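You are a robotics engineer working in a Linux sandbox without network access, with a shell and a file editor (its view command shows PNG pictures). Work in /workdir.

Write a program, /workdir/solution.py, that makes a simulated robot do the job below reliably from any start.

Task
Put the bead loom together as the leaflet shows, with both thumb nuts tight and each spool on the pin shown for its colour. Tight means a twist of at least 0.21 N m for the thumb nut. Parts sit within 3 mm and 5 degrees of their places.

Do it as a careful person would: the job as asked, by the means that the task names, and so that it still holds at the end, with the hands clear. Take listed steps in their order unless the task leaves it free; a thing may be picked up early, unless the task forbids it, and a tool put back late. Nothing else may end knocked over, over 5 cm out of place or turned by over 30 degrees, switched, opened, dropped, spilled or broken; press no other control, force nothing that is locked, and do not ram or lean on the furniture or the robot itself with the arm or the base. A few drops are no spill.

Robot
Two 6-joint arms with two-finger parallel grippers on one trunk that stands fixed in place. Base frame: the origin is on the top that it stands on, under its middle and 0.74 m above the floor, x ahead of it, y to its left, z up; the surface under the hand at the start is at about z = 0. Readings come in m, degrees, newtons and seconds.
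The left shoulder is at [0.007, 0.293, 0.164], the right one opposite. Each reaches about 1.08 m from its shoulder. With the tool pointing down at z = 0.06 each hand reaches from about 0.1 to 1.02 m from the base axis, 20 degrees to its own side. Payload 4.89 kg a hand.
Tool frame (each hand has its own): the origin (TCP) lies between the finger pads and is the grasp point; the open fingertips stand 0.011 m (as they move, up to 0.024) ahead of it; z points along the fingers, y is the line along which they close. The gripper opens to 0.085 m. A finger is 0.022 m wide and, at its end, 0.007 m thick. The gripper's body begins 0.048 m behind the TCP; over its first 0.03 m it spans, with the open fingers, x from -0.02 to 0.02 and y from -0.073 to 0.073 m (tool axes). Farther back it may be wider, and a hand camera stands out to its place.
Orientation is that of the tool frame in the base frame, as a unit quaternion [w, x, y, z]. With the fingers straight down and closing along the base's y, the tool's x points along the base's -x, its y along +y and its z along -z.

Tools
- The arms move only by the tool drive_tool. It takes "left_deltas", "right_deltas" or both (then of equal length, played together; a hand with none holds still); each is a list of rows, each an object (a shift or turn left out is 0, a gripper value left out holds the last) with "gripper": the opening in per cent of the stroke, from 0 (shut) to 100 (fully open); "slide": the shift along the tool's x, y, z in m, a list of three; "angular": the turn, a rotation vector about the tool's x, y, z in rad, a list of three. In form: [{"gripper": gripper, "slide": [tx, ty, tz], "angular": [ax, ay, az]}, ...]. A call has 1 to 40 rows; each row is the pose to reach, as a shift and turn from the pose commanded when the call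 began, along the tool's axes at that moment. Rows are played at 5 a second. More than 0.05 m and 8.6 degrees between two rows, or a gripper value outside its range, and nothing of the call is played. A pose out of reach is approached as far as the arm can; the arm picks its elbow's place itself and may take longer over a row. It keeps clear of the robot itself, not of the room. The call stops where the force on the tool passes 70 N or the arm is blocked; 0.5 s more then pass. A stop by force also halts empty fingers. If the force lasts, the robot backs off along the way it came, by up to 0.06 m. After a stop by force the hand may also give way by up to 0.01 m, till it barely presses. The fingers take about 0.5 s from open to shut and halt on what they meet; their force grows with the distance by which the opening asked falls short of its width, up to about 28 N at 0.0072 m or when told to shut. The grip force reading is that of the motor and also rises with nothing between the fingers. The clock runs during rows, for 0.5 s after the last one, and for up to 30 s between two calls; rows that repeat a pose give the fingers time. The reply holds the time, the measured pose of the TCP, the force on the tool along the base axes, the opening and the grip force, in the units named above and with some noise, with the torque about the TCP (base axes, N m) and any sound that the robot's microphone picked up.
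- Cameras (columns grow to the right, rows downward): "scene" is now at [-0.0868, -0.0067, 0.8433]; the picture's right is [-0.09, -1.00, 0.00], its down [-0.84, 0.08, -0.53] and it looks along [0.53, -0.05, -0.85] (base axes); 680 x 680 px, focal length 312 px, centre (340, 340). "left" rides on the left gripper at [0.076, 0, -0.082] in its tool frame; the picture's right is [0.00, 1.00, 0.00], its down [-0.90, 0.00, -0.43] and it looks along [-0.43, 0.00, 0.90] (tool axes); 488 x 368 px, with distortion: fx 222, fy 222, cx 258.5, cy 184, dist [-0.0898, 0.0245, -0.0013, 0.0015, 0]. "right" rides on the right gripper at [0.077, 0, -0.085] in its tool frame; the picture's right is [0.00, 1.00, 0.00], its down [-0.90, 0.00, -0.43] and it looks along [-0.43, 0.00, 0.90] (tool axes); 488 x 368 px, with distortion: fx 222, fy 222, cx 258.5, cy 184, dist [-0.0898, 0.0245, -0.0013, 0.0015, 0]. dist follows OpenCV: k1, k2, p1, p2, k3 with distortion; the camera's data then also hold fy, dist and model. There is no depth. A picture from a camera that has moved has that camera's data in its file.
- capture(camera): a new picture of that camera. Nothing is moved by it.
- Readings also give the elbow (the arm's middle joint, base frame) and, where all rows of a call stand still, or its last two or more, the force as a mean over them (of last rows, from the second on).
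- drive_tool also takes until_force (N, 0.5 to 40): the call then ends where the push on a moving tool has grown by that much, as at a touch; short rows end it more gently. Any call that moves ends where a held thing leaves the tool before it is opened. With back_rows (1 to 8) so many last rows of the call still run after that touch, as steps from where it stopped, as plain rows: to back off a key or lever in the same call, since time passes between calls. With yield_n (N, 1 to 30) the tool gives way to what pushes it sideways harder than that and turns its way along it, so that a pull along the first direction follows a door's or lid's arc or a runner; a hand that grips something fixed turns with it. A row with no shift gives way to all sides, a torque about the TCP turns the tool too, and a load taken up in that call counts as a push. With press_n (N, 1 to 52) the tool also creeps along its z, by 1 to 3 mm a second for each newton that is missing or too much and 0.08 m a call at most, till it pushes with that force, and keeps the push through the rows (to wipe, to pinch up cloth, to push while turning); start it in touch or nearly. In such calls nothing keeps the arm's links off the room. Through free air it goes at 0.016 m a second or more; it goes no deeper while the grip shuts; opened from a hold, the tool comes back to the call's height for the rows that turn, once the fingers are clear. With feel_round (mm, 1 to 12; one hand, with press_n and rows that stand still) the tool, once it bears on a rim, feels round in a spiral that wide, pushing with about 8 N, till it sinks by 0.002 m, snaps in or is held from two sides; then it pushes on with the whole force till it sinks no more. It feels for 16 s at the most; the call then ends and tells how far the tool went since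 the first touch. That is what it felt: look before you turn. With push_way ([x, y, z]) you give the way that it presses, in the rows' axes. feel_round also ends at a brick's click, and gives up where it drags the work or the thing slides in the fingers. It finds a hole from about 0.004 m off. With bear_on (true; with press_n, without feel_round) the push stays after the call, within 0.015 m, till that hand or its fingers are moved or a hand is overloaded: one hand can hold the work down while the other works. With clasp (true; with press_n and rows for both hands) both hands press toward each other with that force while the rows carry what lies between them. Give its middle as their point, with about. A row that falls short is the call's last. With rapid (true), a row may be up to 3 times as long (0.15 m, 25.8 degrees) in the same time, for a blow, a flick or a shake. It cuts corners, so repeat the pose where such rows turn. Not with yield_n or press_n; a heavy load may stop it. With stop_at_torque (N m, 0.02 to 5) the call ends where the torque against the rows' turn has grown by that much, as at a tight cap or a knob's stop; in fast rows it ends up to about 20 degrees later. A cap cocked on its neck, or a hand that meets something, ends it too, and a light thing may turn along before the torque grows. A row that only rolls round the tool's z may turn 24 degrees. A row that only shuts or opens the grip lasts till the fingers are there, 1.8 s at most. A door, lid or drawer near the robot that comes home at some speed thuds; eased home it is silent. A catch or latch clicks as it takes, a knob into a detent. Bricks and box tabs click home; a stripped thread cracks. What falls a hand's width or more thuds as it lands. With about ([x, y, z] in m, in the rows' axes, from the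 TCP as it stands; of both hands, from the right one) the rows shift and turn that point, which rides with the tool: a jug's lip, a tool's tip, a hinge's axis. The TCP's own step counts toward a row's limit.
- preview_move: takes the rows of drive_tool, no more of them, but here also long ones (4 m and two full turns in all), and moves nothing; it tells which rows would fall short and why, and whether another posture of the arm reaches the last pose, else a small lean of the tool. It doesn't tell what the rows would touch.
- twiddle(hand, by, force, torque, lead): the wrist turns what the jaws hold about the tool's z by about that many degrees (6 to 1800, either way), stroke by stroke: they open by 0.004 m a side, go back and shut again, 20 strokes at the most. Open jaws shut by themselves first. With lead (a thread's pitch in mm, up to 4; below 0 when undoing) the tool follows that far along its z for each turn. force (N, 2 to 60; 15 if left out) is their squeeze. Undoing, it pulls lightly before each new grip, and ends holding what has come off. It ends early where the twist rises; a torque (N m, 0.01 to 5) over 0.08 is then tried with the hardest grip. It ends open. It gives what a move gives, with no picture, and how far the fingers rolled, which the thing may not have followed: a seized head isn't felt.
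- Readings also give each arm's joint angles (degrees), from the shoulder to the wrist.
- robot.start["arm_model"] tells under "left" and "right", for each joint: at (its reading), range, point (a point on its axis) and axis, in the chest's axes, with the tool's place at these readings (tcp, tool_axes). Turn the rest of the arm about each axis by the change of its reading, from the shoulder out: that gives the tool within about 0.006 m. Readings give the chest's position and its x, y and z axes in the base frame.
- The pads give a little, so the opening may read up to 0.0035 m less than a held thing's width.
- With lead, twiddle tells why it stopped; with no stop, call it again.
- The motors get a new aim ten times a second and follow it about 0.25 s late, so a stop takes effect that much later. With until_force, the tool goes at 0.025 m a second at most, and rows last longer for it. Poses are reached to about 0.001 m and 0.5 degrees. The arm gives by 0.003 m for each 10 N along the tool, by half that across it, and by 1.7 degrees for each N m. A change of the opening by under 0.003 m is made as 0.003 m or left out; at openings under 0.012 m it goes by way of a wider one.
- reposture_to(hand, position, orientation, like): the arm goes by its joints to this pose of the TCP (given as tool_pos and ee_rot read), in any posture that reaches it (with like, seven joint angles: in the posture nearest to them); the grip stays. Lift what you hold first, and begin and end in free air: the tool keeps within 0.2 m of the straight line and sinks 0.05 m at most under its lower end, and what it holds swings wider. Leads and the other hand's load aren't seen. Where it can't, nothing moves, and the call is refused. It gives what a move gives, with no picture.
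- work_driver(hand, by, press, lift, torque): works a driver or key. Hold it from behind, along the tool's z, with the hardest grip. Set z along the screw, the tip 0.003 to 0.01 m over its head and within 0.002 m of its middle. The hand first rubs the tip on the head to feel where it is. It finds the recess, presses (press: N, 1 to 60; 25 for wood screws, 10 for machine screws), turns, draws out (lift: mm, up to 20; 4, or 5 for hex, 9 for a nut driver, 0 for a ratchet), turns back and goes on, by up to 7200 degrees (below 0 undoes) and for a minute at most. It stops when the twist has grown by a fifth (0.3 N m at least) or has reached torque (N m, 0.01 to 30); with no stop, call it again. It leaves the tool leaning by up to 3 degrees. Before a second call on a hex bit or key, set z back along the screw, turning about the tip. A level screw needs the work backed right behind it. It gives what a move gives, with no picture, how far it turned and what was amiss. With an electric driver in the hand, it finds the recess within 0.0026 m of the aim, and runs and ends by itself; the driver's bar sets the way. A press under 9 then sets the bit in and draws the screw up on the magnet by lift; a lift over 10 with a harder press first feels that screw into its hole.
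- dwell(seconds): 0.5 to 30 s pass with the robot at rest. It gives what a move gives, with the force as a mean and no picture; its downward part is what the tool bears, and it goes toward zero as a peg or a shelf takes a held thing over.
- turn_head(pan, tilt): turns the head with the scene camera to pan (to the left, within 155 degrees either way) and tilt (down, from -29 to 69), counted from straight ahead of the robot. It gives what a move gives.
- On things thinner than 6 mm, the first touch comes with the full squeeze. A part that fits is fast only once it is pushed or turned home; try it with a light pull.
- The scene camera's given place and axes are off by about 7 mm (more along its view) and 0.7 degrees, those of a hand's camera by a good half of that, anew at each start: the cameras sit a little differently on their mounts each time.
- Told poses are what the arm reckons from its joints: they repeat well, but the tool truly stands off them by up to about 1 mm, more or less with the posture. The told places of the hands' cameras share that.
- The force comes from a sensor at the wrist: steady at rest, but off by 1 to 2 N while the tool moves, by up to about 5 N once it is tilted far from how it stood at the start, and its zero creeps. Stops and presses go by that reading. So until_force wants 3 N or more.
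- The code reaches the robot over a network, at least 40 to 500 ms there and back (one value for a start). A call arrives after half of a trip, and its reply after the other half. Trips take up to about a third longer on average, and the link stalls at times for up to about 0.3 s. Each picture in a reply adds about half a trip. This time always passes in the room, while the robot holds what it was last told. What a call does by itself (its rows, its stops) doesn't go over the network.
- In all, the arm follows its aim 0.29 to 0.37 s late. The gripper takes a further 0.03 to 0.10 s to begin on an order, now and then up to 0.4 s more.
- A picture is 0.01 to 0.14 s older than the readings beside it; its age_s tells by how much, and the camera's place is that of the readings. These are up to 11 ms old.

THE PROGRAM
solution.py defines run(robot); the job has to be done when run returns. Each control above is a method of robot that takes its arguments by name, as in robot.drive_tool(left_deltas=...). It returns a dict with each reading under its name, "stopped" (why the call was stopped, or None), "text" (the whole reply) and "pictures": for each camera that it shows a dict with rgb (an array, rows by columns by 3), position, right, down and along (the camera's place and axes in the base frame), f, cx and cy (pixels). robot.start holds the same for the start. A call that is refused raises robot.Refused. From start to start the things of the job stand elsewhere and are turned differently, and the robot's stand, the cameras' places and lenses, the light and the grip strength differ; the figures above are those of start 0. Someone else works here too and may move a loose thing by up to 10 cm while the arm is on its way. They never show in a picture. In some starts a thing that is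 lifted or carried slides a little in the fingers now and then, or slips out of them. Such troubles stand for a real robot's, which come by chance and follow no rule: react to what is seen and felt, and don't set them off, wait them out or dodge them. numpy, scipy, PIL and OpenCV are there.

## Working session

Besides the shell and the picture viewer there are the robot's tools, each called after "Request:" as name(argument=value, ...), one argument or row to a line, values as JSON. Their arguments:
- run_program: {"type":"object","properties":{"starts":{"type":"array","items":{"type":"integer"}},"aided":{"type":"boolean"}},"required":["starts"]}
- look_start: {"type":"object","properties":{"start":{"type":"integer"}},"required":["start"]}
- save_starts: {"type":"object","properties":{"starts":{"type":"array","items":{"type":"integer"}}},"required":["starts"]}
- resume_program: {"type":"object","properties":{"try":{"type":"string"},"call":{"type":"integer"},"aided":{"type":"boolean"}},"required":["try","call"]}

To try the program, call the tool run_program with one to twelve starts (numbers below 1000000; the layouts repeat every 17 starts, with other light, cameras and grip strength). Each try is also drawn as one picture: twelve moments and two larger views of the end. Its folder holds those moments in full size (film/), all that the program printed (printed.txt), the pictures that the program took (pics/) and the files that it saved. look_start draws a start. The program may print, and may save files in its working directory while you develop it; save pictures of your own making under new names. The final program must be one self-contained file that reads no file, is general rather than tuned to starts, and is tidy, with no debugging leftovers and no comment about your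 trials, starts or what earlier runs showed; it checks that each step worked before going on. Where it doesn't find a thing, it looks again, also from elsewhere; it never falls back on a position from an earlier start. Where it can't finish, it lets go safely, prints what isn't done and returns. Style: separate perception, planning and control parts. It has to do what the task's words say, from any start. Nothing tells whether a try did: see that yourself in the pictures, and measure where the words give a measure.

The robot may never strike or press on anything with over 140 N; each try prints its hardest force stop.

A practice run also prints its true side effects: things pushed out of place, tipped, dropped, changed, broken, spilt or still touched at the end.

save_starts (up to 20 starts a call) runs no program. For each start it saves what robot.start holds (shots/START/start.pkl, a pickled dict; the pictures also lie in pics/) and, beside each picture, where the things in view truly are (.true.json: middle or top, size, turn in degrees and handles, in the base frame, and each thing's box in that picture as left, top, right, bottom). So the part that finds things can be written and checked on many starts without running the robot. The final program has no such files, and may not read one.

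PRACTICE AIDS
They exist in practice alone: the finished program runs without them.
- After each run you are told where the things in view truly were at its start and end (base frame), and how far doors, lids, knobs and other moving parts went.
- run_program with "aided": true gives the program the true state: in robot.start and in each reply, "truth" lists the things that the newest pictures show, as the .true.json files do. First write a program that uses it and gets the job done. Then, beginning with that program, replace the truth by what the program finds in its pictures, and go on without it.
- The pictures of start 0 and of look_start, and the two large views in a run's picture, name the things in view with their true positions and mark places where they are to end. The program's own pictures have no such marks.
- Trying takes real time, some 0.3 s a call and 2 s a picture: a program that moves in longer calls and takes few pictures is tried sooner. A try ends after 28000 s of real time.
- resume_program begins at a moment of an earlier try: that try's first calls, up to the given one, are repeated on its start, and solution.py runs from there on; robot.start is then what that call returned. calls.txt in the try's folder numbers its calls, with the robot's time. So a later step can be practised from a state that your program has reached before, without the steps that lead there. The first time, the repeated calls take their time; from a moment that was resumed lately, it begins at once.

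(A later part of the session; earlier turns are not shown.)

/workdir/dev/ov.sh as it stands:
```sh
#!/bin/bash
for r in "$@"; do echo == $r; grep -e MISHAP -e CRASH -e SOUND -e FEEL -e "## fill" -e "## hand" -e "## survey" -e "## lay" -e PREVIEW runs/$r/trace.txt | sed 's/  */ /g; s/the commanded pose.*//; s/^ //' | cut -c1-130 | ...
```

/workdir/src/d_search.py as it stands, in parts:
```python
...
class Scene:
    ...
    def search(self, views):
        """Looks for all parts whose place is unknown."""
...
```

Request:
run_program(
  starts=[60,58,55,62,63,51,52,53],
  aided=true,
)

```text
start 60: the program ran to its end; ended at 1127 s after 586 calls; force stops 0; side effects: none; picture: runs/019_start60/film.png
truly, at the start (base frame, m): loom bed middle [0.27, 0.053, 0.024], turned -84.0 degrees; end frame middle [0.335, 0.322, 0.044], turned 0.0 degrees; warp roller middle [0.335, 0.414, 0.021], turned -90.0 degrees; spring comb middle [0.335, 0.48, 0.025], turned -90.0 degrees; thread spool middle [0.23, 0.421, 0.027], turned 160.0 degrees; end frame middle [0.372, -0.215, 0.044], turned -172.0 degrees; warp roller middle [0.331, -0.289, 0.021], turned -87.0 degrees; spring comb middle [0.335, -0.355, 0.025], turned -87.0 degrees; thread spool middle [0.381, -0.072, 0.018], turned 48.0 degrees; thumb nut middle [0.228, 0.331, 0.017], turned -103.0 degrees; leaflet middle [0.52, 0.065, 0.133], turned -90.0 degrees; parts board middle [0.289, -0.268, 0.009], turned -87.0 degrees; parts board middle [0.295, 0.39, 0.009], turned -90.0 degrees
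truly, at the end (base frame, m): loom bed middle [0.27, 0.055, 0.024], turned -85.0 degrees; end frame middle [0.261, 0.17, 0.053], turned 95.0 degrees; warp roller middle [0.259, 0.201, 0.068], turned -85.0 degrees; spring comb middle [0.261, 0.176, 0.088], turned -85.0 degrees; thread spool middle [0.31, 0.021, 0.036], turned -44.0 degrees; end frame middle [0.281, -0.059, 0.053], turned -85.0 degrees; warp roller middle [0.285, -0.09, 0.068], turned -85.0 degrees; spring comb middle [0.282, -0.065, 0.088], turned -85.0 degrees; thread spool middle [0.303, 0.096, 0.036], turned -34.0 degrees; bead dish middle [0.247, 0.054, 0.028], turned -44.0 degrees; thumb nut middle [0.301, -0.079, 0.036], turned 41.0 degrees; parts board middle [0.295, 0.391, 0.009], turned -90.0 degrees; parts board middle [0.29, -0.268, 0.009], turned -86.0 degrees; leaflet middle [0.52, 0.065, 0.133], turned -90.0 degrees
Not done: left thumb nut, right thumb nut

start 58: the program ran to its end; ended at 1325 s after 568 calls; force stops 0; side effects: none; picture: runs/019_start58/film.png
truly, at the start (base frame, m): loom bed middle [0.232, -0.035, 0.024], turned -87.0 degrees; end frame middle [0.285, 0.222, 0.044], turned 0.0 degrees; warp roller middle [0.285, 0.314, 0.021], turned -90.0 degrees; spring comb middle [0.286, 0.38, 0.025], turned -90.0 degrees; thread spool middle [0.18, 0.324, 0.027], turned 76.0 degrees; end frame middle [0.286, -0.292, 0.044], turned 0.0 degrees; warp roller middle [0.322, -0.425, 0.02], turned 94.0 degrees; spring comb middle [0.286, -0.45, 0.025], turned -90.0 degrees; thread spool middle [0.196, -0.359, 0.027], turned -113.0 degrees; bead dish middle [0.18, -0.422, 0.019], turned -90.0 degrees; thumb nut middle [0.15, 0.256, 0.017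], turned 135.0 degrees; thumb nut middle [0.188, -0.287, 0.017], turned -178.0 degrees; leaflet middle [0.481, -0.022, 0.133], turned -90.0 degrees; parts board middle [0.246, -0.36, 0.009], turned -90.0 degrees; parts board middle [0.245, 0.29, 0.009], turned -90.0 degrees
truly, at the end (base frame, m): loom bed middle [0.231, -0.033, 0.024], turned -86.0 degrees; end frame middle [0.222, 0.081, 0.053], turned 95.0 degrees; warp roller middle [0.221, 0.113, 0.068], turned 95.0 degrees; spring comb middle [0.222, 0.088, 0.088], turned -85.0 degrees; thread spool middle [0.27, -0.068, 0.036], turned -102.0 degrees; end frame middle [0.24, -0.147, 0.053], turned -86.0 degrees; warp roller middle [-0.096, -0.126, 0.012], turned 165.0 degrees; spring comb middle [0.241, -0.154, 0.088], turned 94.0 degrees; thread spool middle [0.265, 0.007, 0.036], turned -84.0 degrees; bead dish middle [0.207, -0.034, 0.028], turned -8.0 degrees; thumb nut middle [0.224, 0.052, 0.042], turned -25.0 degrees; thumb nut middle [0.237, -0.118, 0.042], turned -29.0 degrees; parts board middle [0.246, -0.36, 0.009], turned -90.0 degrees; parts board middle [0.251, 0.289, 0.009], turned -88.0 degrees; leaflet middle [0.481, -0.022, 0.133], turned -90.0 degrees
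Not done: right roller

start 55: the program ran to its end; ended at 1001 s after 575 calls; force stops 0; side effects: none; picture: runs/019_start55/film.png
truly, at the start (base frame, m): loom bed middle [0.171, 0.065, 0.024], turned 104.0 degrees; end frame middle [0.286, 0.322, 0.044], turned 0.0 degrees; warp roller middle [0.286, 0.414, 0.021], turned -90.0 degrees; spring comb middle [0.286, 0.48, 0.025], turned -90.0 degrees; thread spool middle [0.184, 0.46, 0.027], turned 97.0 degrees; end frame middle [0.285, -0.192, 0.044], turned 0.0 degrees; warp roller middle [0.285, -0.284, 0.021], turned -90.0 degrees; spring comb middle [0.285, -0.35, 0.025], turned -90.0 degrees; thread spool middle [0.16, -0.225, 0.027], turned -72.0 degrees; bead dish middle [0.179, -0.322, 0.019], turned -90.0 degrees; thumb nut middle [0.312, 0.198, 0.008], turned 123.0 degrees; thumb nut middle [0.191, -0.16, 0.017], turned -55.0 degrees; leaflet middle [0.47, 0.065, 0.133], turned -90.0 degrees; parts board middle [0.245, -0.26, 0.009], turned -90.0 degrees
truly, at the end (base frame, m): loom bed middle [0.17, 0.064, 0.024], turned 104.0 degrees; end frame middle [0.142, 0.175, 0.053], turned 103.0 degrees; warp roller middle [0.135, 0.206, 0.068], turned -77.0 degrees; spring comb middle [0.199, -0.055, 0.088], turned -76.0 degrees; thread spool middle [0.126, 0.093, 0.036], turned 64.0 degrees; end frame middle [0.198, -0.048, 0.053], turned -76.0 degrees; warp roller middle [0.205, -0.079, 0.068], turned -76.0 degrees; spring comb middle [0.141, 0.182, 0.088], turned -77.0 degrees; thread spool middle [0.144, 0.018, 0.036], turned -16.0 degrees; thumb nut middle [0.149, 0.147, 0.042], turned -132.0 degrees; thumb nut middle [0.191, -0.018, 0.042], turned -52.0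 degrees; parts board middle [0.246, 0.389, 0.009], turned -90.0 degrees; parts board middle [0.245, -0.26, 0.009], turned -90.0 degrees; leaflet middle [0.47, 0.065, 0.133], turned -90.0 degrees
The loom is put together.

start 62: the program ran to its end; ended at 1538 s after 613 calls; force stops 0; side effects: none; picture: runs/019_start62/film.png
truly, at the start (base frame, m): loom bed middle [0.237, -0.039, 0.024], turned -94.0 degrees; end frame middle [0.341, 0.237, 0.044], turned -65.0 degrees; warp roller middle [0.194, 0.356, 0.02], turned 55.0 degrees; spring comb middle [0.335, 0.38, 0.025], turned -90.0 degrees; thread spool middle [0.347, 0.124, 0.018], turned 129.0 degrees; end frame middle [0.335, -0.292, 0.044], turned 0.0 degrees; warp roller middle [0.335, -0.384, 0.021], turned -90.0 degrees; spring comb middle [0.335, -0.45, 0.025], turned -90.0 degrees; thread spool middle [0.215, -0.318, 0.027], turned -156.0 degrees; bead dish middle [0.229, -0.422, 0.019], turned -90.0 degrees; thumb nut middle [0.195, 0.213, 0.017], turned -156.0 degrees; thumb nut middle [0.223, -0.275, 0.017], turned 90.0 degrees; leaflet middle [0.524, -0.067, 0.133], turned -88.0 degrees; parts board middle [0.295, -0.36, 0.009], turned -90.0 degrees; parts board middle [0.295, 0.29, 0.009], turned -90.0 degrees
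truly, at the end (base frame, m): loom bed middle [0.235, -0.035, 0.024], turned -93.0 degrees; end frame middle [0.242, 0.079, 0.053], turned 87.0 degrees; warp roller middle [0.244, 0.111, 0.068], turned -93.0 degrees; spring comb middle [0.302, 0.154, 0.003], turned 89.0 degrees; thread spool middle [0.269, -0.074, 0.036], turned -90.0 degrees; end frame middle [0.229, -0.149, 0.053], turned -93.0 degrees; warp roller middle [0.228, -0.181, 0.068], turned -93.0 degrees; spring comb middle [0.229, -0.156, 0.088], turned -93.0 degrees; thread spool middle [0.273, 0.0, 0.036], turned -140.0 degrees; bead dish middle [0.308, -0.174, 0.019], turned 98.0 degrees; thumb nut middle [0.239, 0.05, 0.042], turned -106.0 degrees; thumb nut middle [0.23, -0.12, 0.042], turned -1.0 degrees; parts board middle [0.295, -0.359, 0.009], turned -90.0 degrees; parts board middle [0.295, 0.291, 0.009], turned -90.0 degrees; leaflet middle [0.524, -0.067, 0.133], turned -88.0 degrees; club t-shirt middle [0.241, 0.739, 0.04], its own corners (two of the hem, then the upper outer ends) [[0.23, 0.775, 0.006], [0.216, 0.751, 0.006], [0.26, 0.667, 0.005], [0.176, 0.842, 0.005]], the middle of its top edge [0.269, 0.796, 0.008], 19% lying open
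Not done: left comb, bead dish

start 63: the program ran to its end; ended at 1267 s after 601 calls; force stops 0; side effects: none; picture: runs/019_start63/film.png
truly, at the start (base frame, m): loom bed middle [0.255, -0.024, 0.024], turned 103.0 degrees; end frame middle [0.301, 0.216, 0.044], turned 176.0 degrees; warp roller middle [0.335, 0.314, 0.021], turned -90.0 degrees; spring comb middle [0.335, 0.38, 0.025], turned -90.0 degrees; thread spool middle [0.209, 0.216, 0.027], turned 157.0 degrees; end frame middle [0.335, -0.292, 0.044], turned 0.0 degrees; warp roller middle [0.335, -0.384, 0.021], turned -90.0 degrees; spring comb middle [0.335, -0.45, 0.025], turned -90.0 degrees; thumb nut middle [0.243, 0.348, 0.017], turned -124.0 degrees; thumb nut middle [0.206, -0.232, 0.013], turned -34.0 degrees; leaflet middle [0.526, -0.053, 0.133], turned -90.0 degrees; parts board middle [0.295, -0.36, 0.009], turned -90.0 degrees; parts board middle [0.295, 0.29, 0.009], turned -90.0 degrees
truly, at the end (base frame, m): loom bed middle [0.256, -0.025, 0.024], turned 103.0 degrees; end frame middle [0.23, 0.087, 0.053], turned 103.0 degrees; warp roller middle [0.224, 0.118, 0.068], turned 103.0 degrees; spring comb middle [0.229, 0.094, 0.088], turned 103.0 degrees; thread spool middle [0.212, 0.004, 0.036], turned -114.0 degrees; end frame middle [0.281, -0.137, 0.053], turned -78.0 degrees; warp roller middle [0.287, -0.168, 0.068], turned -78.0 degrees; spring comb middle [0.282, -0.144, 0.088], turned -78.0 degrees; thread spool middle [0.229, -0.07, 0.036], turned 69.0 degrees; bead dish middle [0.279, -0.019, 0.028], turned 79.0 degrees; thumb nut middle [0.351, 0.114, 0.008], turned 158.0 degrees; thumb nut middle [0.178, -0.194, 0.008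], turned 72.0 degrees; parts board middle [0.295, -0.361, 0.009], turned -90.0 degrees; parts board middle [0.295, 0.29, 0.009], turned -90.0 degrees; leaflet middle [0.526, -0.053, 0.133], turned -90.0 degrees; club t-shirt middle [0.241, 0.739, 0.04], its own corners (two of the hem, then the upper outer ends) [[0.23, 0.775, 0.006], [0.216, 0.751, 0.006], [0.26, 0.667, 0.005], [0.176, 0.842, 0.005]], the middle of its top edge [0.269, 0.796, 0.008], 19% lying open
Not done: left thumb nut, right thumb nut

start 51: the program ran to its end; ended at 1677 s after 778 calls; force stops 0; side effects: none; picture: runs/019_start51/film.png
truly, at the start (base frame, m): loom bed middle [0.289, -0.037, 0.024], turned -97.0 degrees; end frame middle [0.349, 0.228, 0.044], turned 87.0 degrees; warp roller middle [0.214, 0.333, 0.02], turned 92.0 degrees; spring comb middle [0.335, 0.38, 0.025], turned -90.0 degrees; thread spool middle [0.224, 0.284, 0.027], turned -96.0 degrees; end frame middle [0.335, -0.292, 0.044], turned 0.0 degrees; warp roller middle [0.335, -0.384, 0.021], turned -90.0 degrees; spring comb middle [0.335, -0.45, 0.025], turned -90.0 degrees; thread spool middle [0.223, -0.335, 0.027], turned -90.0 degrees; bead dish middle [0.213, -0.393, 0.019], turned -166.0 degrees; thumb nut middle [0.223, 0.205, 0.017], turned 90.0 degrees; thumb nut middle [0.255, -0.29, 0.017], turned 90.0 degrees; leaflet middle [0.52, -0.035, 0.133], turned -90.0 degrees; parts board middle [0.295, -0.36, 0.009], turned -90.0 degrees; parts board middle [0.295, 0.29, 0.009], turned -90.0 degrees
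truly, at the end (base frame, m): loom bed middle [0.289, -0.033, 0.024], turned -99.0 degrees; end frame middle [0.307, 0.081, 0.053], turned 82.0 degrees; warp roller middle [0.313, 0.112, 0.068], turned 82.0 degrees; spring comb middle [0.309, 0.087, 0.088], turned -99.0 degrees; thread spool middle [0.319, -0.075, 0.036], turned 106.0 degrees; end frame middle [0.272, -0.146, 0.053], turned -98.0 degrees; warp roller middle [0.275, -0.224, 0.012], turned 85.0 degrees; spring comb middle [0.272, -0.152, 0.088], turned -98.0 degrees; thread spool middle [0.331, -0.001, 0.036], turned -165.0 degrees; bead dish middle [0.265, -0.028, 0.028], turned 16.0 degrees; thumb nut middle [0.387, 0.141, 0.008], turned -58.0 degrees; thumb nut middle [0.277, -0.117, 0.042], turned -50.0 degrees; parts board middle [0.295, -0.36, 0.009], turned -90.0 degrees; parts board middle [0.295, 0.29, 0.009], turned -90.0 degrees; leaflet middle [0.52, -0.035, 0.133], turned -90.0 degrees
Not done: left thumb nut, right roller

start 52: the program ran to its end; ended at 1088 s after 602 calls; force stops 0; side effects: none; picture: runs/019_start52/film.png
truly, at the start (base frame, m): loom bed middle [0.222, -0.025, 0.024], turned -82.0 degrees; end frame middle [0.335, 0.222, 0.044], turned 0.0 degrees; warp roller middle [0.335, 0.314, 0.021], turned -90.0 degrees; spring comb middle [0.335, 0.38, 0.025], turned -90.0 degrees; thread spool middle [0.243, 0.338, 0.027], turned -112.0 degrees; end frame middle [0.335, -0.292, 0.044], turned 0.0 degrees; warp roller middle [0.335, -0.384, 0.021], turned -90.0 degrees; spring comb middle [0.335, -0.45, 0.025], turned -90.0 degrees; thread spool middle [0.25, -0.321, 0.027], turned -50.0 degrees; thumb nut middle [0.251, 0.201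, 0.017], turned 166.0 degrees; thumb nut middle [0.202, -0.264, 0.017], turned 121.0 degrees; leaflet middle [0.525, -0.035, 0.133], turned -90.0 degrees; parts board middle [0.295, -0.36, 0.009], turned -90.0 degrees
truly, at the end (base frame, m): loom bed middle [0.22, -0.025, 0.024], turned -81.0 degrees; end frame middle [0.203, 0.088, 0.053], turned 98.0 degrees; warp roller middle [0.198, 0.119, 0.068], turned 98.0 degrees; spring comb middle [0.202, 0.095, 0.088], turned 98.0 degrees; thread spool middle [0.262, -0.058, 0.036], turned -27.0 degrees; end frame middle [0.237, -0.138, 0.053], turned -82.0 degrees; warp roller middle [0.241, -0.17, 0.068], turned 98.0 degrees; spring comb middle [0.238, -0.145, 0.088], turned -82.0 degrees; thread spool middle [0.249, 0.017, 0.036], turned 30.0 degrees; bead dish middle [0.196, -0.029, 0.028], turned -71.0 degrees; thumb nut middle [0.343, -0.059, 0.014], turned -90.0 degrees; thumb nut middle [0.232, -0.109, 0.042], turned 158.0 degrees; parts board middle [0.295, -0.36, 0.009], turned -90.0 degrees; parts board middle [0.3, 0.291, 0.009], turned -89.0 degrees; leaflet middle [0.525, -0.035, 0.133], turned -90.0 degrees; club t-shirt middle [0.241, 0.739, 0.04], its own corners (two of the hem, then the upper outer ends) [[0.23, 0.775, 0.006], [0.216, 0.751, 0.006], [0.26, 0.667, 0.005], [0.176, 0.842, 0.005]], the middle of its top edge [0.269, 0.796, 0.008], 19% lying open
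Not done: left thumb nut

start 53: the program ran to its end; ended at 1013 s after 573 calls; force stops 0; side effects: none; picture: runs/019_start53/film.png
truly, at the start (base frame, m): loom bed middle [0.27, 0.009, 0.024], turned -110.0 degrees; end frame middle [0.385, 0.272, 0.044], turned 0.0 degrees; warp roller middle [0.385, 0.364, 0.021], turned -90.0 degrees; spring comb middle [0.385, 0.43, 0.025], turned -90.0 degrees; thread spool middle [0.264, 0.275, 0.027], turned -75.0 degrees; end frame middle [0.385, -0.242, 0.044], turned 0.0 degrees; warp roller middle [0.385, -0.334, 0.021], turned -90.0 degrees; spring comb middle [0.385, -0.4, 0.025], turned -90.0 degrees; thread spool middle [0.261, -0.311, 0.027], turned 119.0 degrees; bead dish middle [0.279, -0.372, 0.019], turned -90.0 degrees; thumb nut middle [0.279, 0.38, 0.017], turned 75.0 degrees; thumb nut middle [0.298, -0.213, 0.017], turned 21.0 degrees; leaflet middle [0.577, 0.008, 0.133], turned -89.0 degrees; parts board middle [0.345, -0.31, 0.009], turned -90.0 degrees; parts board middle [0.345, 0.34, 0.009], turned -90.0 degrees
truly, at the end (base frame, m): loom bed middle [0.271, 0.011, 0.024], turned -111.0 degrees; end frame middle [0.313, 0.119, 0.053], turned 69.0 degrees; warp roller middle [0.324, 0.148, 0.068], turned -111.0 degrees; spring comb middle [0.315, 0.126, 0.088], turned -111.0 degrees; thread spool middle [0.29, -0.037, 0.036], turned 175.0 degrees; end frame middle [0.229, -0.095, 0.053], turned -111.0 degrees; warp roller middle [0.218, -0.125, 0.068], turned 69.0 degrees; spring comb middle [0.226, -0.101, 0.088], turned -111.0 degrees; thread spool middle [0.319, 0.034, 0.036], turned -6.0 degrees; bead dish middle [0.248, 0.021, 0.028], turned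 -94.0 degrees; thumb nut middle [0.302, 0.091, 0.042], turned 37.0 degrees; thumb nut middle [0.24, -0.067, 0.042], turned 52.0 degrees; parts board middle [0.345, 0.34, 0.009], turned -90.0 degrees; parts board middle [0.345, -0.31, 0.009], turned -90.0 degrees
The loom is put together.
```

```bash
cd /workdir && dev/ov.sh 019_start60 019_start58 019_start62 019_start63 019_start51 019_start52 | grep -v -e SOUND -e FEEL | cut -c1-200
```

```text
== 019_start60

   2 4 ## survey
[39 right end] 
   52 89 MISHAP DEV DROP frame[83 left end] [106 left thumb] 
   119 188 MISHAP DEV DROP nut
   144 232 MISHAP the nut cannot be gripped where it lies
[198 right thumb] 
   213 386 MISHAP DEV DROP nut
   222 396 MISHAP the nut cannot be gripped where it lies
   273 574 MISHAP there is no room to grip the nut that way
   273 574 MISHAP the nut cannot be gripped where it lies
[283 right roller] 
   296 629 MISHAP DEV DROP roller[326 left roller] 
   340 698 MISHAP the left arm was stopped: stopped in row 10 (left hand): the held thing left the tool; [370 left comb] 
   383 764 MISHAP DEV DROP comb[414 right comb] [438 red spool] 
   451 868 MISHAP DEV DROP red
[487 blue spool] 
[513 bead dish] 
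   521 1031 MISHAP the dish is not where it was
   544 1064 MISHAP DEV DROP dish
== 019_start58

   2 3 ## survey
[39 right end] 
   52 92 MISHAP DEV DROP frame[84 left end] [107 left thumb] 
   120 202 MISHAP DEV DROP nut
[197 right thumb] 
   205 354 MISHAP there is no room to grip the nut that way
[230 right roller] 
   243 465 MISHAP DEV DROP roller
   252 475 MISHAP the roller cannot be gripped where it lies
[315 left roller] [338 left comb] 
   351 836 MISHAP DEV DROP comb[381 right comb] [406 red spool] 
   419 979 MISHAP DEV DROP red
   438 1029 ## hand_over
[456 blue spool] [480 red spool] 
[506 bead dish] 
   524 1245 MISHAP DEV DROP dish
== 019_start62

   2 3 ## survey
[39 right end] 
   52 89 MISHAP DEV DROP frame[83 left end] [107 left thumb] 
   120 199 MISHAP DEV DROP nut[195 right thumb] 
[221 right roller] 
   234 397 MISHAP DEV DROP roller[265 left roller] [291 left comb] 
   304 531 MISHAP DEV DROP comb
   319 555 MISHAP the comb is not where it was
   329 568 MISHAP the comb cannot be gripped where it lies
[383 right comb] [406 red spool] 
   419 748 MISHAP DEV DROP red
[453 blue spool] 
[480 bead dish] 
   495 932 MISHAP DEV DROP dish
   514 992 ## hand_over
   514 992 MISHAP the right arm finds no way
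   514 992 ## lay_aside
   514 992 MISHAP there is no place to lay the dish down
   514 992 ## lay_aside
   514 992 MISHAP there is no place to lay the dish down
   528 1076 ## hand_over
   528 1076 MISHAP the right arm finds no way
   528 1076 ## lay_aside
   528 1076 MISHAP there is no place to lay the dish down
   528 1076 ## lay_aside
   528 1076 MISHAP there is no place to lay the dish down
   542 1159 ## hand_over
   542 1159 MISHAP the right arm finds no way
   542 1159 ## lay_aside
   542 1159 MISHAP there is no place to lay the dish down
   542 1159 ## lay_aside
   542 1159 MISHAP there is no place to lay the dish down
   556 1240 ## hand_over
   556 1240 MISHAP the right arm finds no way
   556 1240 ## lay_aside
   556 1240 MISHAP there is no place to lay the dish down
   556 1240 ## lay_aside
   556 1240 MISHAP there is no place to lay the dish down
   570 1322 ## hand_over
   570 1322 MISHAP the right arm finds no way
   570 1322 ## lay_aside
   570 1322 MISHAP there is no place to lay the dish down
   570 1322 ## lay_aside
   570 1322 MISHAP there is no place to lay the dish down
   584 1402 ## hand_over
   584 1402 MISHAP the right arm finds no way
   584 1402 ## lay_aside
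   584 1402 MISHAP there is no place to lay the dish down
   584 1402 ## lay_aside
   584 1402 MISHAP there is no place to lay the dish down
   598 1484 ## hand_over
   598 1484 MISHAP the right arm finds no way
   598 1484 ## lay_aside
   598 1484 MISHAP there is no place to lay the dish down
   598 1484 ## lay_aside
   598 1484 MISHAP there is no place to lay the dish down
== 019_start63

   2 4 ## survey
[39 left end] 
   52 85 MISHAP DEV DROP frame[82 right end] [105 right thumb] 
   118 187 MISHAP DEV DROP nut
   140 217 MISHAP DEV DROP nut
   170 314 MISHAP there is no room to grip the nut that way
   170 314 MISHAP the nut cannot be gripped where it lies
[206 left thumb] 
   230 506 MISHAP there is no room to grip the nut that way
   252 580 MISHAP the nut cannot be gripped where it lies
[288 left roller] 
   301 722 MISHAP DEV DROP roller[331 right roller] [354 right comb] 
   366 823 MISHAP the left arm was stopped: stopped in row 15 (left hand): the held thing left the tool; 
[399 left comb] [422 red spool] 
   435 950 MISHAP DEV DROP red
   457 984 MISHAP the right arm was stopped: stopped in row 6 (right hand): the held thing left the tool; 
   476 1037 ## hand_over
[495 blue spool] 
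[521 red spool] [544 bead dish] 
   559 1200 MISHAP DEV DROP dish
== 019_start51

   2 3 ## survey
[39 right end] 
   52 101 MISHAP DEV DROP frame[83 left end] 
   88 160 MISHAP the frame is not where it was[119 left thumb] 
   132 239 MISHAP DEV DROP nut
   163 341 MISHAP there is no room to grip the nut that way
   163 341 MISHAP the nut cannot be gripped where it lies
[209 right thumb] 
   224 556 MISHAP DEV DROP nut
   239 582 MISHAP there is no room to grip the nut that way
   248 606 MISHAP the nut is not where it was
   268 640 MISHAP DEV DROP nut
[303 right roller] 
   316 741 MISHAP DEV DROP roller[344 left roller] 
   351 829 MISHAP there is no room to grip the roller that way
   364 852 MISHAP the left arm was stopped: stopped in row 13 (left hand): the held thing left the tool; [394 right roller] 
   394 911 ## survey
[503 left comb] 
   518 1114 MISHAP DEV DROP comb
   537 1155 ## hand_over
[555 right comb] [578 left comb] [600 red spool] 
   613 1310 MISHAP DEV DROP red
   634 1349 MISHAP the right arm was stopped: stopped in row 19 (right hand): the held thing left the tool; 
   653 1399 ## hand_over
[671 blue spool] [694 red spool] 
[719 bead dish] 
   734 1592 MISHAP DEV DROP dish
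== 019_start52

   2 4 ## survey
[39 right end] 
   52 82 MISHAP DEV DROP frame
[85 left end] [108 left thumb] 
   121 185 MISHAP DEV DROP nut
   201 308 MISHAP the nut did not stay as it was set down
[210 right thumb] [232 left thumb] 
   232 353 MISHAP the nut cannot be gripped where it lies[241 right roller] 
   254 409 MISHAP DEV DROP roller[302 left roller] [325 left comb] 
   338 569 MISHAP DEV DROP comb
[347 left thumb] 
   373 678 ## hand_over
[391 right comb] [413 left comb] [465 red spool] 
   478 853 MISHAP DEV DROP red[510 blue spool] 
[537 bead dish] 
   545 986 MISHAP there is no room to grip the dish that way
   559 1019 MISHAP DEV DROP dish
```

```bash
cd /workdir && cat dev/tr.sh; cat > /tmp/nl.py <<'E'
import pickle,sys,re,numpy as np
# truth of the dropped kind at the look after each drop
names=dict(frame='end frame', nut='thumb nut', roller='warp roller', comb='spring comb', red='thread spool', blue='thread spool', dish='bead dish')
import glob
for r in sorted(glob.glob('/workdir/runs/%s_*'%sys.argv[1])):
    L=pickle.load(open(r+'/looks.pkl','rb')); T=open(r+'/trace.txt').read().split('\n')
    for i,l in enumerate(T):
        m=re.match(r' *(\d+) +\d+ MISHAP (DEV DROP (\w+)|.*left the tool)',l)
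        if not m: continue
        n=int(m.group(1)); kind=m.group(3) or [x for x in L if x['n']<=n and x['scene']] and re.findall(r'plan (\w+)','\n'.join(T[:i]))[-1]
        if len(sys.argv)>2 and kind!=sys.argv[2]: continue
        at=[t for t in T[:i] if ' play ' in t][-1]; p=np.array(list(map(float,re.search(r'\(([-\d.]+),([-\d.]+),([-\d.]+) ',at).groups())))/1000
        ts=[t for x in [x for x in L if x['n']>n][:3] for t in x['truth'] or [] if t['name']==names[kind]]
        t=min(ts,key=lambda t:np.linalg.norm((t['centre']-p)[:2])) if ts else None
        f=[x.split('find')[1][:48] for x in T[i:i+25] if 'find '+kind in x]
        print(r[-2:],n,kind,'real' if not m.group(3) else 'dev ',(p*1000).round(),t and ((np.array(t['centre'])*1000).round(1),t['tilt']),f[:1])
E
python3 /tmp/nl.py 019 | sort -k3,3 -s | cut -c1-170
```

```text
#!/bin/bash
# tr.sh run_start [from call] [to call] : condensed trace
awk -v a=${2:-0} -v b=${3:-99999} '($1+0>=a && $1+0<=b) || $1 !~ /^[0-9]+$/' /workdir/runs/$1/trace.txt | grep -v -e "  play " -e " find " -e "  grip " | sed -e 's/TRUE-est/T/; s/  */ /g' | cut -c1-${W:-190}
51 518 comb dev  [358. 248. 151.] (array([360., 256.,  12.]), 90) [' comb (357.3,240.3,11.9 y-155.8 t90.0) (0.762746']
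52 338 comb dev  [280. 169. 152.] (array([309.,  42.,   3.]), 90) [' comb (325.4,42.8,2.9 y-11.5 t90.0) (0.715782999']
53 323 comb dev  [348. 177. 152.] (array([347., 176.,  16.]), 0) [' comb (347.2,177.5,0.0 y73.1 t0.0) (0.5048854947']
55 335 comb dev  [ 332. -290.  136.] (array([ 455., -241.,    3.]), 90) []
58 351 comb dev  [286. 187. 156.] (array([297., 192.,  25.]), 0) [' comb (297.2,192.5,9.0 y158.1 t0.0) (0.672310411']
60 383 comb dev  [318. 258. 150.] (array([316., 258.,  16.]), 0) [' comb (317.0,259.9,0.0 y95.0 t0.0) (0.6300809979']
62 304 comb dev  [301. 159. 150.] (array([300., 144.,  11.]), 51) [' comb (298.6,144.4,13.6 y86.1 t2.0) (0.469541966']
63 366 comb real [338. 311. 151.] (array([338., 323.,  28.]), 0) [' comb (338.5,322.7,13.9 y54.4 t1.5) (0.776244759']
51 734 dish dev  [ 227. -359.  128.] (array([ 222., -367.,   19.]), 0) [' dish (221.4,-365.9,8.8 y-1.4 t0.0) (0.985366761']
52 559 dish dev  [ 315. -219.  164.] (array([ 315., -216.,   10.]), 0) [' dish (318.2,-218.2,-0.0 y0.4 t0.0) (0.681792259']
53 530 dish dev  [ 324. -318.  134.] (array([ 308., -331.,   19.]), 0) [' dish (307.5,-330.3,9.1 y-0.2 t0.0) (0.789374351']
55 534 dish dev  [ 235. -240.  129.] (array([ 231., -247.,   19.]), 0) [' dish (230.0,-248.3,9.7 y-0.0 t0.0) (0.832660138']
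58 524 dish dev  [ 274. -362.  126.] (array([ 228., -348.,   19.]), 0) [' dish (227.6,-347.3,9.1 y0.3 t0.0) (0.8610489964']
60 544 dish dev  [ 332. -238.  166.] (array([ 332., -238.,   19.]), 0) [' dish (333.0,-236.6,8.9 y0.0 t0.0) (0.8836566209']
62 495 dish dev  [ 307. -191.  148.] (array([ 312., -183.,   10.]), 180) [' dish (312.4,-182.4,20.3 y-0.0 t0.0) (0.94585531']
63 559 dish dev  [ 214. -298.  129.] (array([ 214., -305.,   19.]), 0) [' dish (213.7,-305.1,9.5 y-0.0 t0.0) (0.989691615']
51 52 frame dev  [ 298. -220.  167.] (array([ 353., -205.,   50.]), 9) [' frame (346.5,-202.7,15.9 y-39.9 t8.9) (0.739942']
52 52 frame dev  [ 330. -298.  167.] (array([ 332., -263.,   44.]), 0) [' frame (332.0,-263.6,8.5 y-14.7 t0.0) (0.8360387']
53 52 frame dev  [ 312. -142.  167.] (array([ 300., -146.,   50.]), 10) [' frame (293.4,-143.9,15.3 y-57.5 t9.9) (0.711053']
55 52 frame dev  [ 296. -215.  166.] (array([ 293., -178.,   44.]), 0) [' frame (292.6,-179.2,8.7 y-6.9 t0.0) (0.70472574']
58 52 frame dev  [ 222. -179.  166.] (array([ 263., -201.,   58.]), 22) [' frame (262.7,-187.9,24.8 y-95.5 t21.6) (0.79198']
60 52 frame dev  [262. -80. 167.] (array([ 302., -111.,   58.]), 22) [' frame (301.4,-96.7,26.1 y-85.2 t21.9) (0.851053']
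62 52 frame dev  [ 284. -228.  167.] (array([ 332., -202.,   48.]), 13) [' frame (325.3,-203.8,14.2 y-36.6 t12.2) (0.87380']
63 52 frame dev  [ 335. -298.  167.] (array([ 337., -263.,   44.]), 0) [' frame (336.5,-262.7,8.7 y-14.4 t0.0) (0.8331886']
51 132 nut dev  [281. 108. 142.] (array([407., 152.,   8.]), 180) [' nut (406.3,152.8,16.3 y-0.0 t0.0) (0.9793777465']
51 224 nut dev  [ 280. -198.  144.] (array([ 279., -219.,   13.]), 70) [' nut (278.4,-210.3,11.9 y83.5 t63.5) (0.84316003']
51 268 nut dev  [ 290. -156.  149.] (array([ 286., -141.,   36.]), 0) [' nut (285.1,-140.5,27.9 y-0.0 t0.0) (0.898948073']
52 121 nut dev  [251. 185. 144.] (array([397., 136.,   8.]), 0) [' nut (398.0,135.0,0.0 y0.0 t0.0) (0.984674334526']
52 143 nut dev  [247.  64. 128.] (array([223.,  53.,  37.]), 6) [' nut (223.4,52.6,28.1 y0.0 t0.0) (0.902542769908']
52 165 nut dev  [220.  53. 126.] (array([355., -58.,   8.]), 180) [' nut (351.2,-57.0,-0.0 y3.4 t14.6) (0.9957081675']
53 124 nut dev  [314. 131. 130.] (array([314.,  98.,  40.]), 163) [' nut (313.3,98.5,27.9 y-0.0 t0.0) (0.74337965250']
53 154 nut dev  [315.  61. 132.] (array([269.,  46.,  26.]), 0) [' nut (268.6,46.3,18.4 y0.0 t0.0) (0.856162786483']
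53 176 nut dev  [273.  53. 130.] (array([270.,  49.,  26.]), 0) [' nut (269.8,50.0,18.4 y-0.0 t0.0) (0.95091396570']
55 124 nut dev  [295. 186. 128.] (array([229., 217.,  14.]), 90) [' nut (237.2,215.3,15.1 y-111.1 t89.5) (0.9943821']
55 146 nut dev  [240. 184. 130.] (array([243., 180.,  14.]), 90) [' nut (245.5,178.5,0.0 y-0.0 t0.0) (0.52469170093']
55 192 nut dev  [205. 165. 142.] (array([309., 182.,   8.]), 0) [' nut (308.5,179.5,0.0 y0.0 t0.0) (0.991869926452']
58 120 nut dev  [194. 207. 131.] (array([194., 209.,  17.]), 0) [' nut (193.5,209.9,9.0 y-0.0 t0.0) (0.90164506435']
58 142 nut dev  [229.  91. 128.] (array([223.,  90.,  36.]), 0) [' nut (223.0,90.4,28.2 y-0.0 t0.0) (0.90744417905']
58 164 nut dev  [228.  64. 129.] (array([228.,  65.,  37.]), 6) [' nut (227.7,65.9,28.4 y-0.0 t0.0) (0.97356492280']
60 119 nut dev  [239. 313. 145.] (array([122., 289.,   8.]), 180) [' nut (122.2,290.0,16.1 y-0.0 t0.0) (0.9999438524']
60 213 nut dev  [271. -91. 143.] (array([303., -82.,  36.]), 0) [' nut (303.2,-80.4,29.3 y2.3 t0.0) (0.96122771501']
62 120 nut dev  [246.  87. 128.] (array([246.,  86.,  36.]), 0) [' nut (245.4,86.5,27.9 y-0.0 t0.0) (0.94609212875']
62 142 nut dev  [246.  78. 127.] (array([256., 110.,  36.]), 0) [' nut (255.8,111.0,28.0 y-0.1 t0.0) (0.9286070466']
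62 164 nut dev  [247.  78. 146.] (array([247.,  65.,  36.]), 0) [' nut (246.4,65.5,28.2 y0.0 t0.0) (0.939172208309']
63 118 nut dev  [254. 331. 144.] (array([252., 336.,  17.]), 0) [' nut (251.9,335.4,8.8 y0.0 t0.0) (0.915885388851']
63 140 nut dev  [274. 148. 146.] (array([328., 153.,   8.]), 180) [' nut (328.9,152.5,16.2 y-0.0 t0.0) (0.9515910744']
51 613 red dev  [ 279. -311.  136.] (array([ 276., -315.,   27.]), 0) [' red (275.3,-313.7,27.0 y0.5 t0.0) (0.9678876399']
51 634 red real [ 336. -228.  130.] (array([ 406., -216.,   13.]), 90) [' red (405.3,-215.1,13.8 y-76.6 t90.0) (0.7787136']
52 478 red dev  [ 280. -282.  144.] (array([ 248., -293.,   22.]), 90) [' red (247.7,-294.5,22.9 y-157.2 t90.0) (0.752821']
53 456 red dev  [ 305. -266.  144.] (array([ 306., -266.,   27.]), 0) [' red (305.7,-265.6,27.1 y2.0 t0.0) (0.9315996766']
55 490 red dev  [ 218. -125.  166.] (array([ 216., -124.,   18.]), 0) [' red (214.6,-125.1,18.1 y0.0 t0.0) (0.8009356856']
58 419 red dev  [ 315. -200.  136.] (array([ 338., -214.,   13.]), 90) [' red (338.6,-214.0,13.8 y174.3 t90.0) (0.6616719']
60 451 red dev  [336.  48. 130.] (array([391.,  79.,  13.]), 90) [' red (392.7,81.0,13.8 y16.8 t90.0) (0.8746412992']
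62 419 red dev  [ 288. -190.  151.] (array([ 382., -353.,   22.]), 90) [' red (383.2,-352.8,22.7 y-43.5 t90.0) (0.8800788']
63 435 red dev  [ 281. -223.  167.] (array([ 281., -227.,   18.]), 0) [' red (280.5,-227.3,18.1 y-0.0 t0.0) (0.975495338']
63 457 red real [232. -73. 161.] (array([245., -59.,  31.]), 90) [' red (244.4,-59.5,32.4 y96.6 t90.0) (0.744238138']
51 316 roller dev  [ 280. -195.  142.] (array([ 287., -197.,   99.]), 9) [' roller None None']
51 364 roller real [166. 156. 146.] (array([151., 163.,  12.]), 9) [' roller (150.2,163.9,11.5 y-15.9 t0.0) (0.841472']
52 254 roller dev  [ 255. -186.  143.] (array([ 275., -203.,   12.]), 56) [' roller (275.4,-203.7,11.5 y-81.6 t0.0) (0.78702']
53 257 roller dev  [ 334. -229.  142.] (array([ 334., -230.,   20.]), 9) [' roller (334.0,-229.4,20.5 y158.9 t0.0) (0.77321']
55 267 roller dev  [264. 316. 144.] (array([270., 332.,  21.]), 50) [' roller (270.4,331.0,20.4 y-145.3 t0.0) (0.77182']
58 243 roller dev  [ 184. -143.  143.] (array([ -95., -126.,   12.]), 117) [' roller (423.0,-183.3,11.5 y-11.5 t0.0) (0.85960']
60 296 roller dev  [ 335. -258.  143.] (array([ 333., -259.,   21.]), 11) [' roller (334.3,-257.7,20.3 y94.3 t0.0) (0.628245']
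60 340 roller real [325. 322. 147.] (array([334., 357.,  21.]), 12) [' roller (334.3,359.4,21.4 y-88.5 t0.0) (0.723488']
62 234 roller dev  [ 312. -290.  143.] (array([ 311., -290.,   21.]), 12) [' roller (311.5,-288.9,20.6 y89.2 t0.0) (0.736953']
63 301 roller dev  [ 340. -333.  144.] (array([ 340., -333.,   21.]), 11) [' roller (339.5,-333.3,20.8 y-86.4 t0.0) (0.79187']
```

```bash
cd /workdir && W=230 dev/tr.sh 019_start63 105 256 | grep -v -e "## " -e glance | head -70; grep " find nut" runs/019_start63/trace.txt | cut -c1-120
```

```text
105 166 track True ['0.96/128', '0.79/50'] bed [-0.14 1.99 -0.09|0.0 0.0 -0.8] seat [-0.15 0.46 -0.10|0.0 0.0 -0.8] T [-0.5 0.6 0.3] yaw 103.0 tilt 0
105 166 settle2 frame 0.86 516 [-0.19 -0.30 -0.59|-0.1 0.0 0.9] (230.1,88.4,17.3 y103.8 t0.0) T [-0.1 0.6 0.1] yaw 104.0 tilt 0
105 166 plan nut (242.8,348.0,8.8 y0.0 t0.0) -> (236.5,59.3,33.8 y102.9 t0.0) cost 1.4 g0.3 w28 take (245.4,343.5,39.0 y120.0 t15.0) put (231.3,59.5,64.1 y-2.1 t15.0) op 44/44 0.7s
111 176 settle2 nut 0.95 159 [0.41 0.20 0.02|-0.0 -0.0 -0.0] (243.2,347.7,8.8 y-60.0 t0.0) T [-0.2 0.3 0.2] yaw -124.0 tilt 0
118 187 SOUND ['heard: thud']
118 187 MISHAP DEV DROP nut
127 194 settle3 frame 0.00 0 [-0.00 0.03 -0.80|0.1 0.0 0.0] (281.9,-136.7,17.1 y-76.9 t0.0) T [-0.9 1.7 0.3] yaw -77.0 tilt 0
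127 194 settle3 frame 0.90 278 [-0.23 0.03 -0.67|-0.0 0.0 -0.1] (229.9,87.1,17.2 y103.0 t0.0) T [0.1 1.9 0.2] yaw 104.0 tilt 0
127 194 plan nut (251.9,335.4,8.8 y0.0 t0.0) -> (236.7,58.2,33.9 y103.1 t0.1) cost 1.6 g0.3 w28 take (255.6,331.8,39.1 y135.0 t15.0) put (231.6,58.3,64.1 y-1.9 t15.0) op 44/44 0.6s
133 203 settle2 nut 0.96 159 [0.28 0.01 0.02|-0.0 0.0 -0.0] (252.1,335.2,8.8 y-45.0 t0.0) T [-0.1 0.8 0.1] yaw -140.0 tilt 0
140 217 SOUND ['heard: thud']
140 217 MISHAP DEV DROP nut
149 226 settle3 frame 0.94 177 [0.69 0.06 -0.77|0.1 -0.0 -0.0] (281.4,-136.9,17.0 y-77.1 t0.0) T [-0.4 1.9 0.4] yaw -77.0 tilt 0
149 226 settle3 frame 0.88 773 [-0.05 -0.44 -0.61|-0.0 0.0 0.9] (230.1,88.0,17.2 y103.8 t0.0) T [-0.1 1. 0.2] yaw 104.0 tilt 0
149 226 plan nut (328.9,152.5,16.2 y-0.0 t0.0) None 0.0s
149 226 plan nut (328.9,152.5,16.2 y-0.0 t0.0) None 0.0s
149 226 plan nut (328.9,152.5,16.2 y-0.0 t0.0) None 0.0s
149 226 plan nut (328.9,152.5,16.2 y-0.0 t0.0) None 0.0s
149 226 plan nut (328.9,152.5,16.2 y-0.0 t0.0) None 2.2s
149 226 plan nut (328.9,152.5,16.2 y-0.0 t0.0) None 2.7s
149 226 plan nut (328.9,152.5,16.2 y-0.0 t0.0) None 4.9s
149 226 plan nut (328.9,152.5,16.2 y-0.0 t0.0) None 6.5s
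164 279 settle3 frame 0.78 335 [0.39 -0.41 -0.75|0.0 -0.0 -0.3] (280.5,-136.6,16.8 y-77.3 t0.0) T [0.5 1.6 0.6] yaw -77.0 tilt 0
164 279 settle3 frame 0.81 699 [0.16 -0.09 -0.67|-0.0 0.0 0.6] (229.3,88.2,17.0 y103.6 t0.0) T [0.7 0.8 0.4] yaw 104.0 tilt 0
164 279 plan nut (351.4,113.5,16.2 y-0.0 t0.0) None 0.0s
164 279 plan nut (351.4,113.5,16.2 y-0.0 t0.0) None 0.0s
164 279 plan nut (351.4,113.5,16.2 y-0.0 t0.0) None 0.0s
164 279 plan nut (351.4,113.5,16.2 y-0.0 t0.0) None 0.0s
164 279 plan nut (351.4,113.5,16.2 y-0.0 t0.0) None 1.4s
164 279 plan nut (351.4,113.5,16.2 y-0.0 t0.0) None 1.5s
170 314 settle2 nut 0.99 181 [-0.17 -0.29 0.11|0.0 0.0 0.0] (351.5,113.2,16.1 y165.0 t0.0) T [-0.5 0.8 -0.1] yaw 158.0 tilt 180
170 314 MISHAP there is no room to grip the nut that way
170 314 plan nut (351.8,113.1,16.1 y165.0 t0.0) None 0.0s
170 314 plan nut (351.8,113.1,16.1 y165.0 t0.0) None 0.0s
170 314 plan nut (351.8,113.1,16.1 y165.0 t0.0) None 0.0s
170 314 plan nut (351.8,113.1,16.1 y165.0 t0.0) None 0.0s
170 314 plan nut (351.8,113.1,16.1 y165.0 t0.0) None 1.5s
170 314 plan nut (351.8,113.1,16.1 y165.0 t0.0) None 3.9s
170 314 plan nut (351.8,113.1,16.1 y165.0 t0.0) None 5.2s
170 314 plan nut (351.8,113.1,16.1 y165.0 t0.0) None 5.6s
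170 314 MISHAP the nut cannot be gripped where it lies
179 348 settle3 frame 0.81 336 [0.41 -0.47 -0.75|0.0 -0.0 -0.4] (280.3,-136.7,16.8 y-77.4 t0.0) T [0.7 1.7 0.6] yaw -77.0 tilt 0
179 348 settle3 frame 0.81 700 [0.19 -0.00 -0.67|-0.0 0.0 0.6] (229.2,88.1,16.9 y103.6 t0.0) T [0.8 0.9 0.5] yaw 104.0 tilt 0
179 348 plan nut (351.8,113.1,16.1 y165.0 t0.0) None 0.0s
179 348 plan nut (351.8,113.1,16.1 y165.0 t0.0) None 0.0s
179 348 plan nut (351.8,113.1,16.1 y165.0 t0.0) None 0.0s
179 348 plan nut (351.8,113.1,16.1 y165.0 t0.0) None 0.0s
179 348 plan nut (351.8,113.1,16.1 y165.0 t0.0) None 1.5s
179 348 plan nut (351.8,113.1,16.1 y165.0 t0.0) None 1.7s
179 348 plan nut (351.8,113.1,16.1 y165.0 t0.0) None 3.4s
179 348 plan nut (351.8,113.1,16.1 y165.0 t0.0) None 4.0s
179 348 MISHAP the nut cannot be gripped where it lies
188 382 settle3 frame 0.82 336 [0.46 -0.62 -0.76|0.0 -0.0 -0.6] (280.2,-136.7,16.8 y-77.7 t0.0) T [0.8 1.7 0.6] yaw -77.0 tilt 0
188 382 settle3 frame 0.81 695 [0.16 -0.03 -0.65|0.0 0.0 0.6] (229.2,88.2,16.9 y103.6 t0.0) T [0.8 0.8 0.5] yaw 104.0 tilt 0
188 382 plan nut (351.8,113.1,16.1 y165.0 t0.0) None 0.0s
188 382 plan nut (351.8,113.1,16.1 y165.0 t0.0) None 0.0s
188 382 plan nut (351.8,113.1,16.1 y165.0 t0.0) None 0.0s
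188 382 plan nut (351.8,113.1,16.1 y165.0 t0.0) None 0.0s
188 382 plan nut (351.8,113.1,16.1 y165.0 t0.0) None 3.0s
188 382 plan nut (351.8,113.1,16.1 y165.0 t0.0) None 4.8s
188 382 plan nut (351.8,113.1,16.1 y165.0 t0.0) None 6.4s
188 382 plan nut (351.8,113.1,16.1 y165.0 t0.0) None 7.9s
188 382 MISHAP the nut cannot be gripped where it lies
197 419 settle3 frame 0.82 339 [0.54 -0.61 -0.76|0.0 0.0 -0.7] (280.3,-136.8,16.9 y-77.8 t0.0) T [0.7 1.8 0.5] yaw -77.0 tilt 0
197 419 settle3 frame 0.80 696 [0.23 -0.03 -0.68|0.0 0.0 0.7] (229.3,88.3,16.9 y103.6 t0.0) T [0.7 0.7 0.5] yaw 104.0 tilt 0
197 419 plan nut (351.8,113.1,16.1 y165.0 t0.0) None 0.0s
197 419 plan nut (351.8,113.1,16.1 y165.0 t0.0) None 0.0s
197 419 plan nut (351.8,113.1,16.1 y165.0 t0.0) None 0.0s
197 419 plan nut (351.8,113.1,16.1 y165.0 t0.0) None 0.0s
197 419 plan nut (351.8,113.1,16.1 y165.0 t0.0) None 1.4s
 39    38    find nut (242.8,348.0,8.8 y0.0 t0.0) (0.9289939551663822, 338)
 39    38    find nut (205.9,-238.9,3.7 y2.1 t39.8) (0.6867009879011343, 465)
 61    95    find nut (207.5,-232.1,16.3 y0.0 t0.0) (0.5967518091201782, 216)
127   194    find nut (251.9,335.4,8.8 y0.0 t0.0) (0.9158853888511658, 234)
149   226    find nut (328.9,152.5,16.2 y-0.0 t0.0) (0.9515910744667053, 243)
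224   497    find nut (199.5,-207.7,-0.0 y-0.0 t0.0) (0.9163346886634827, 251)
```

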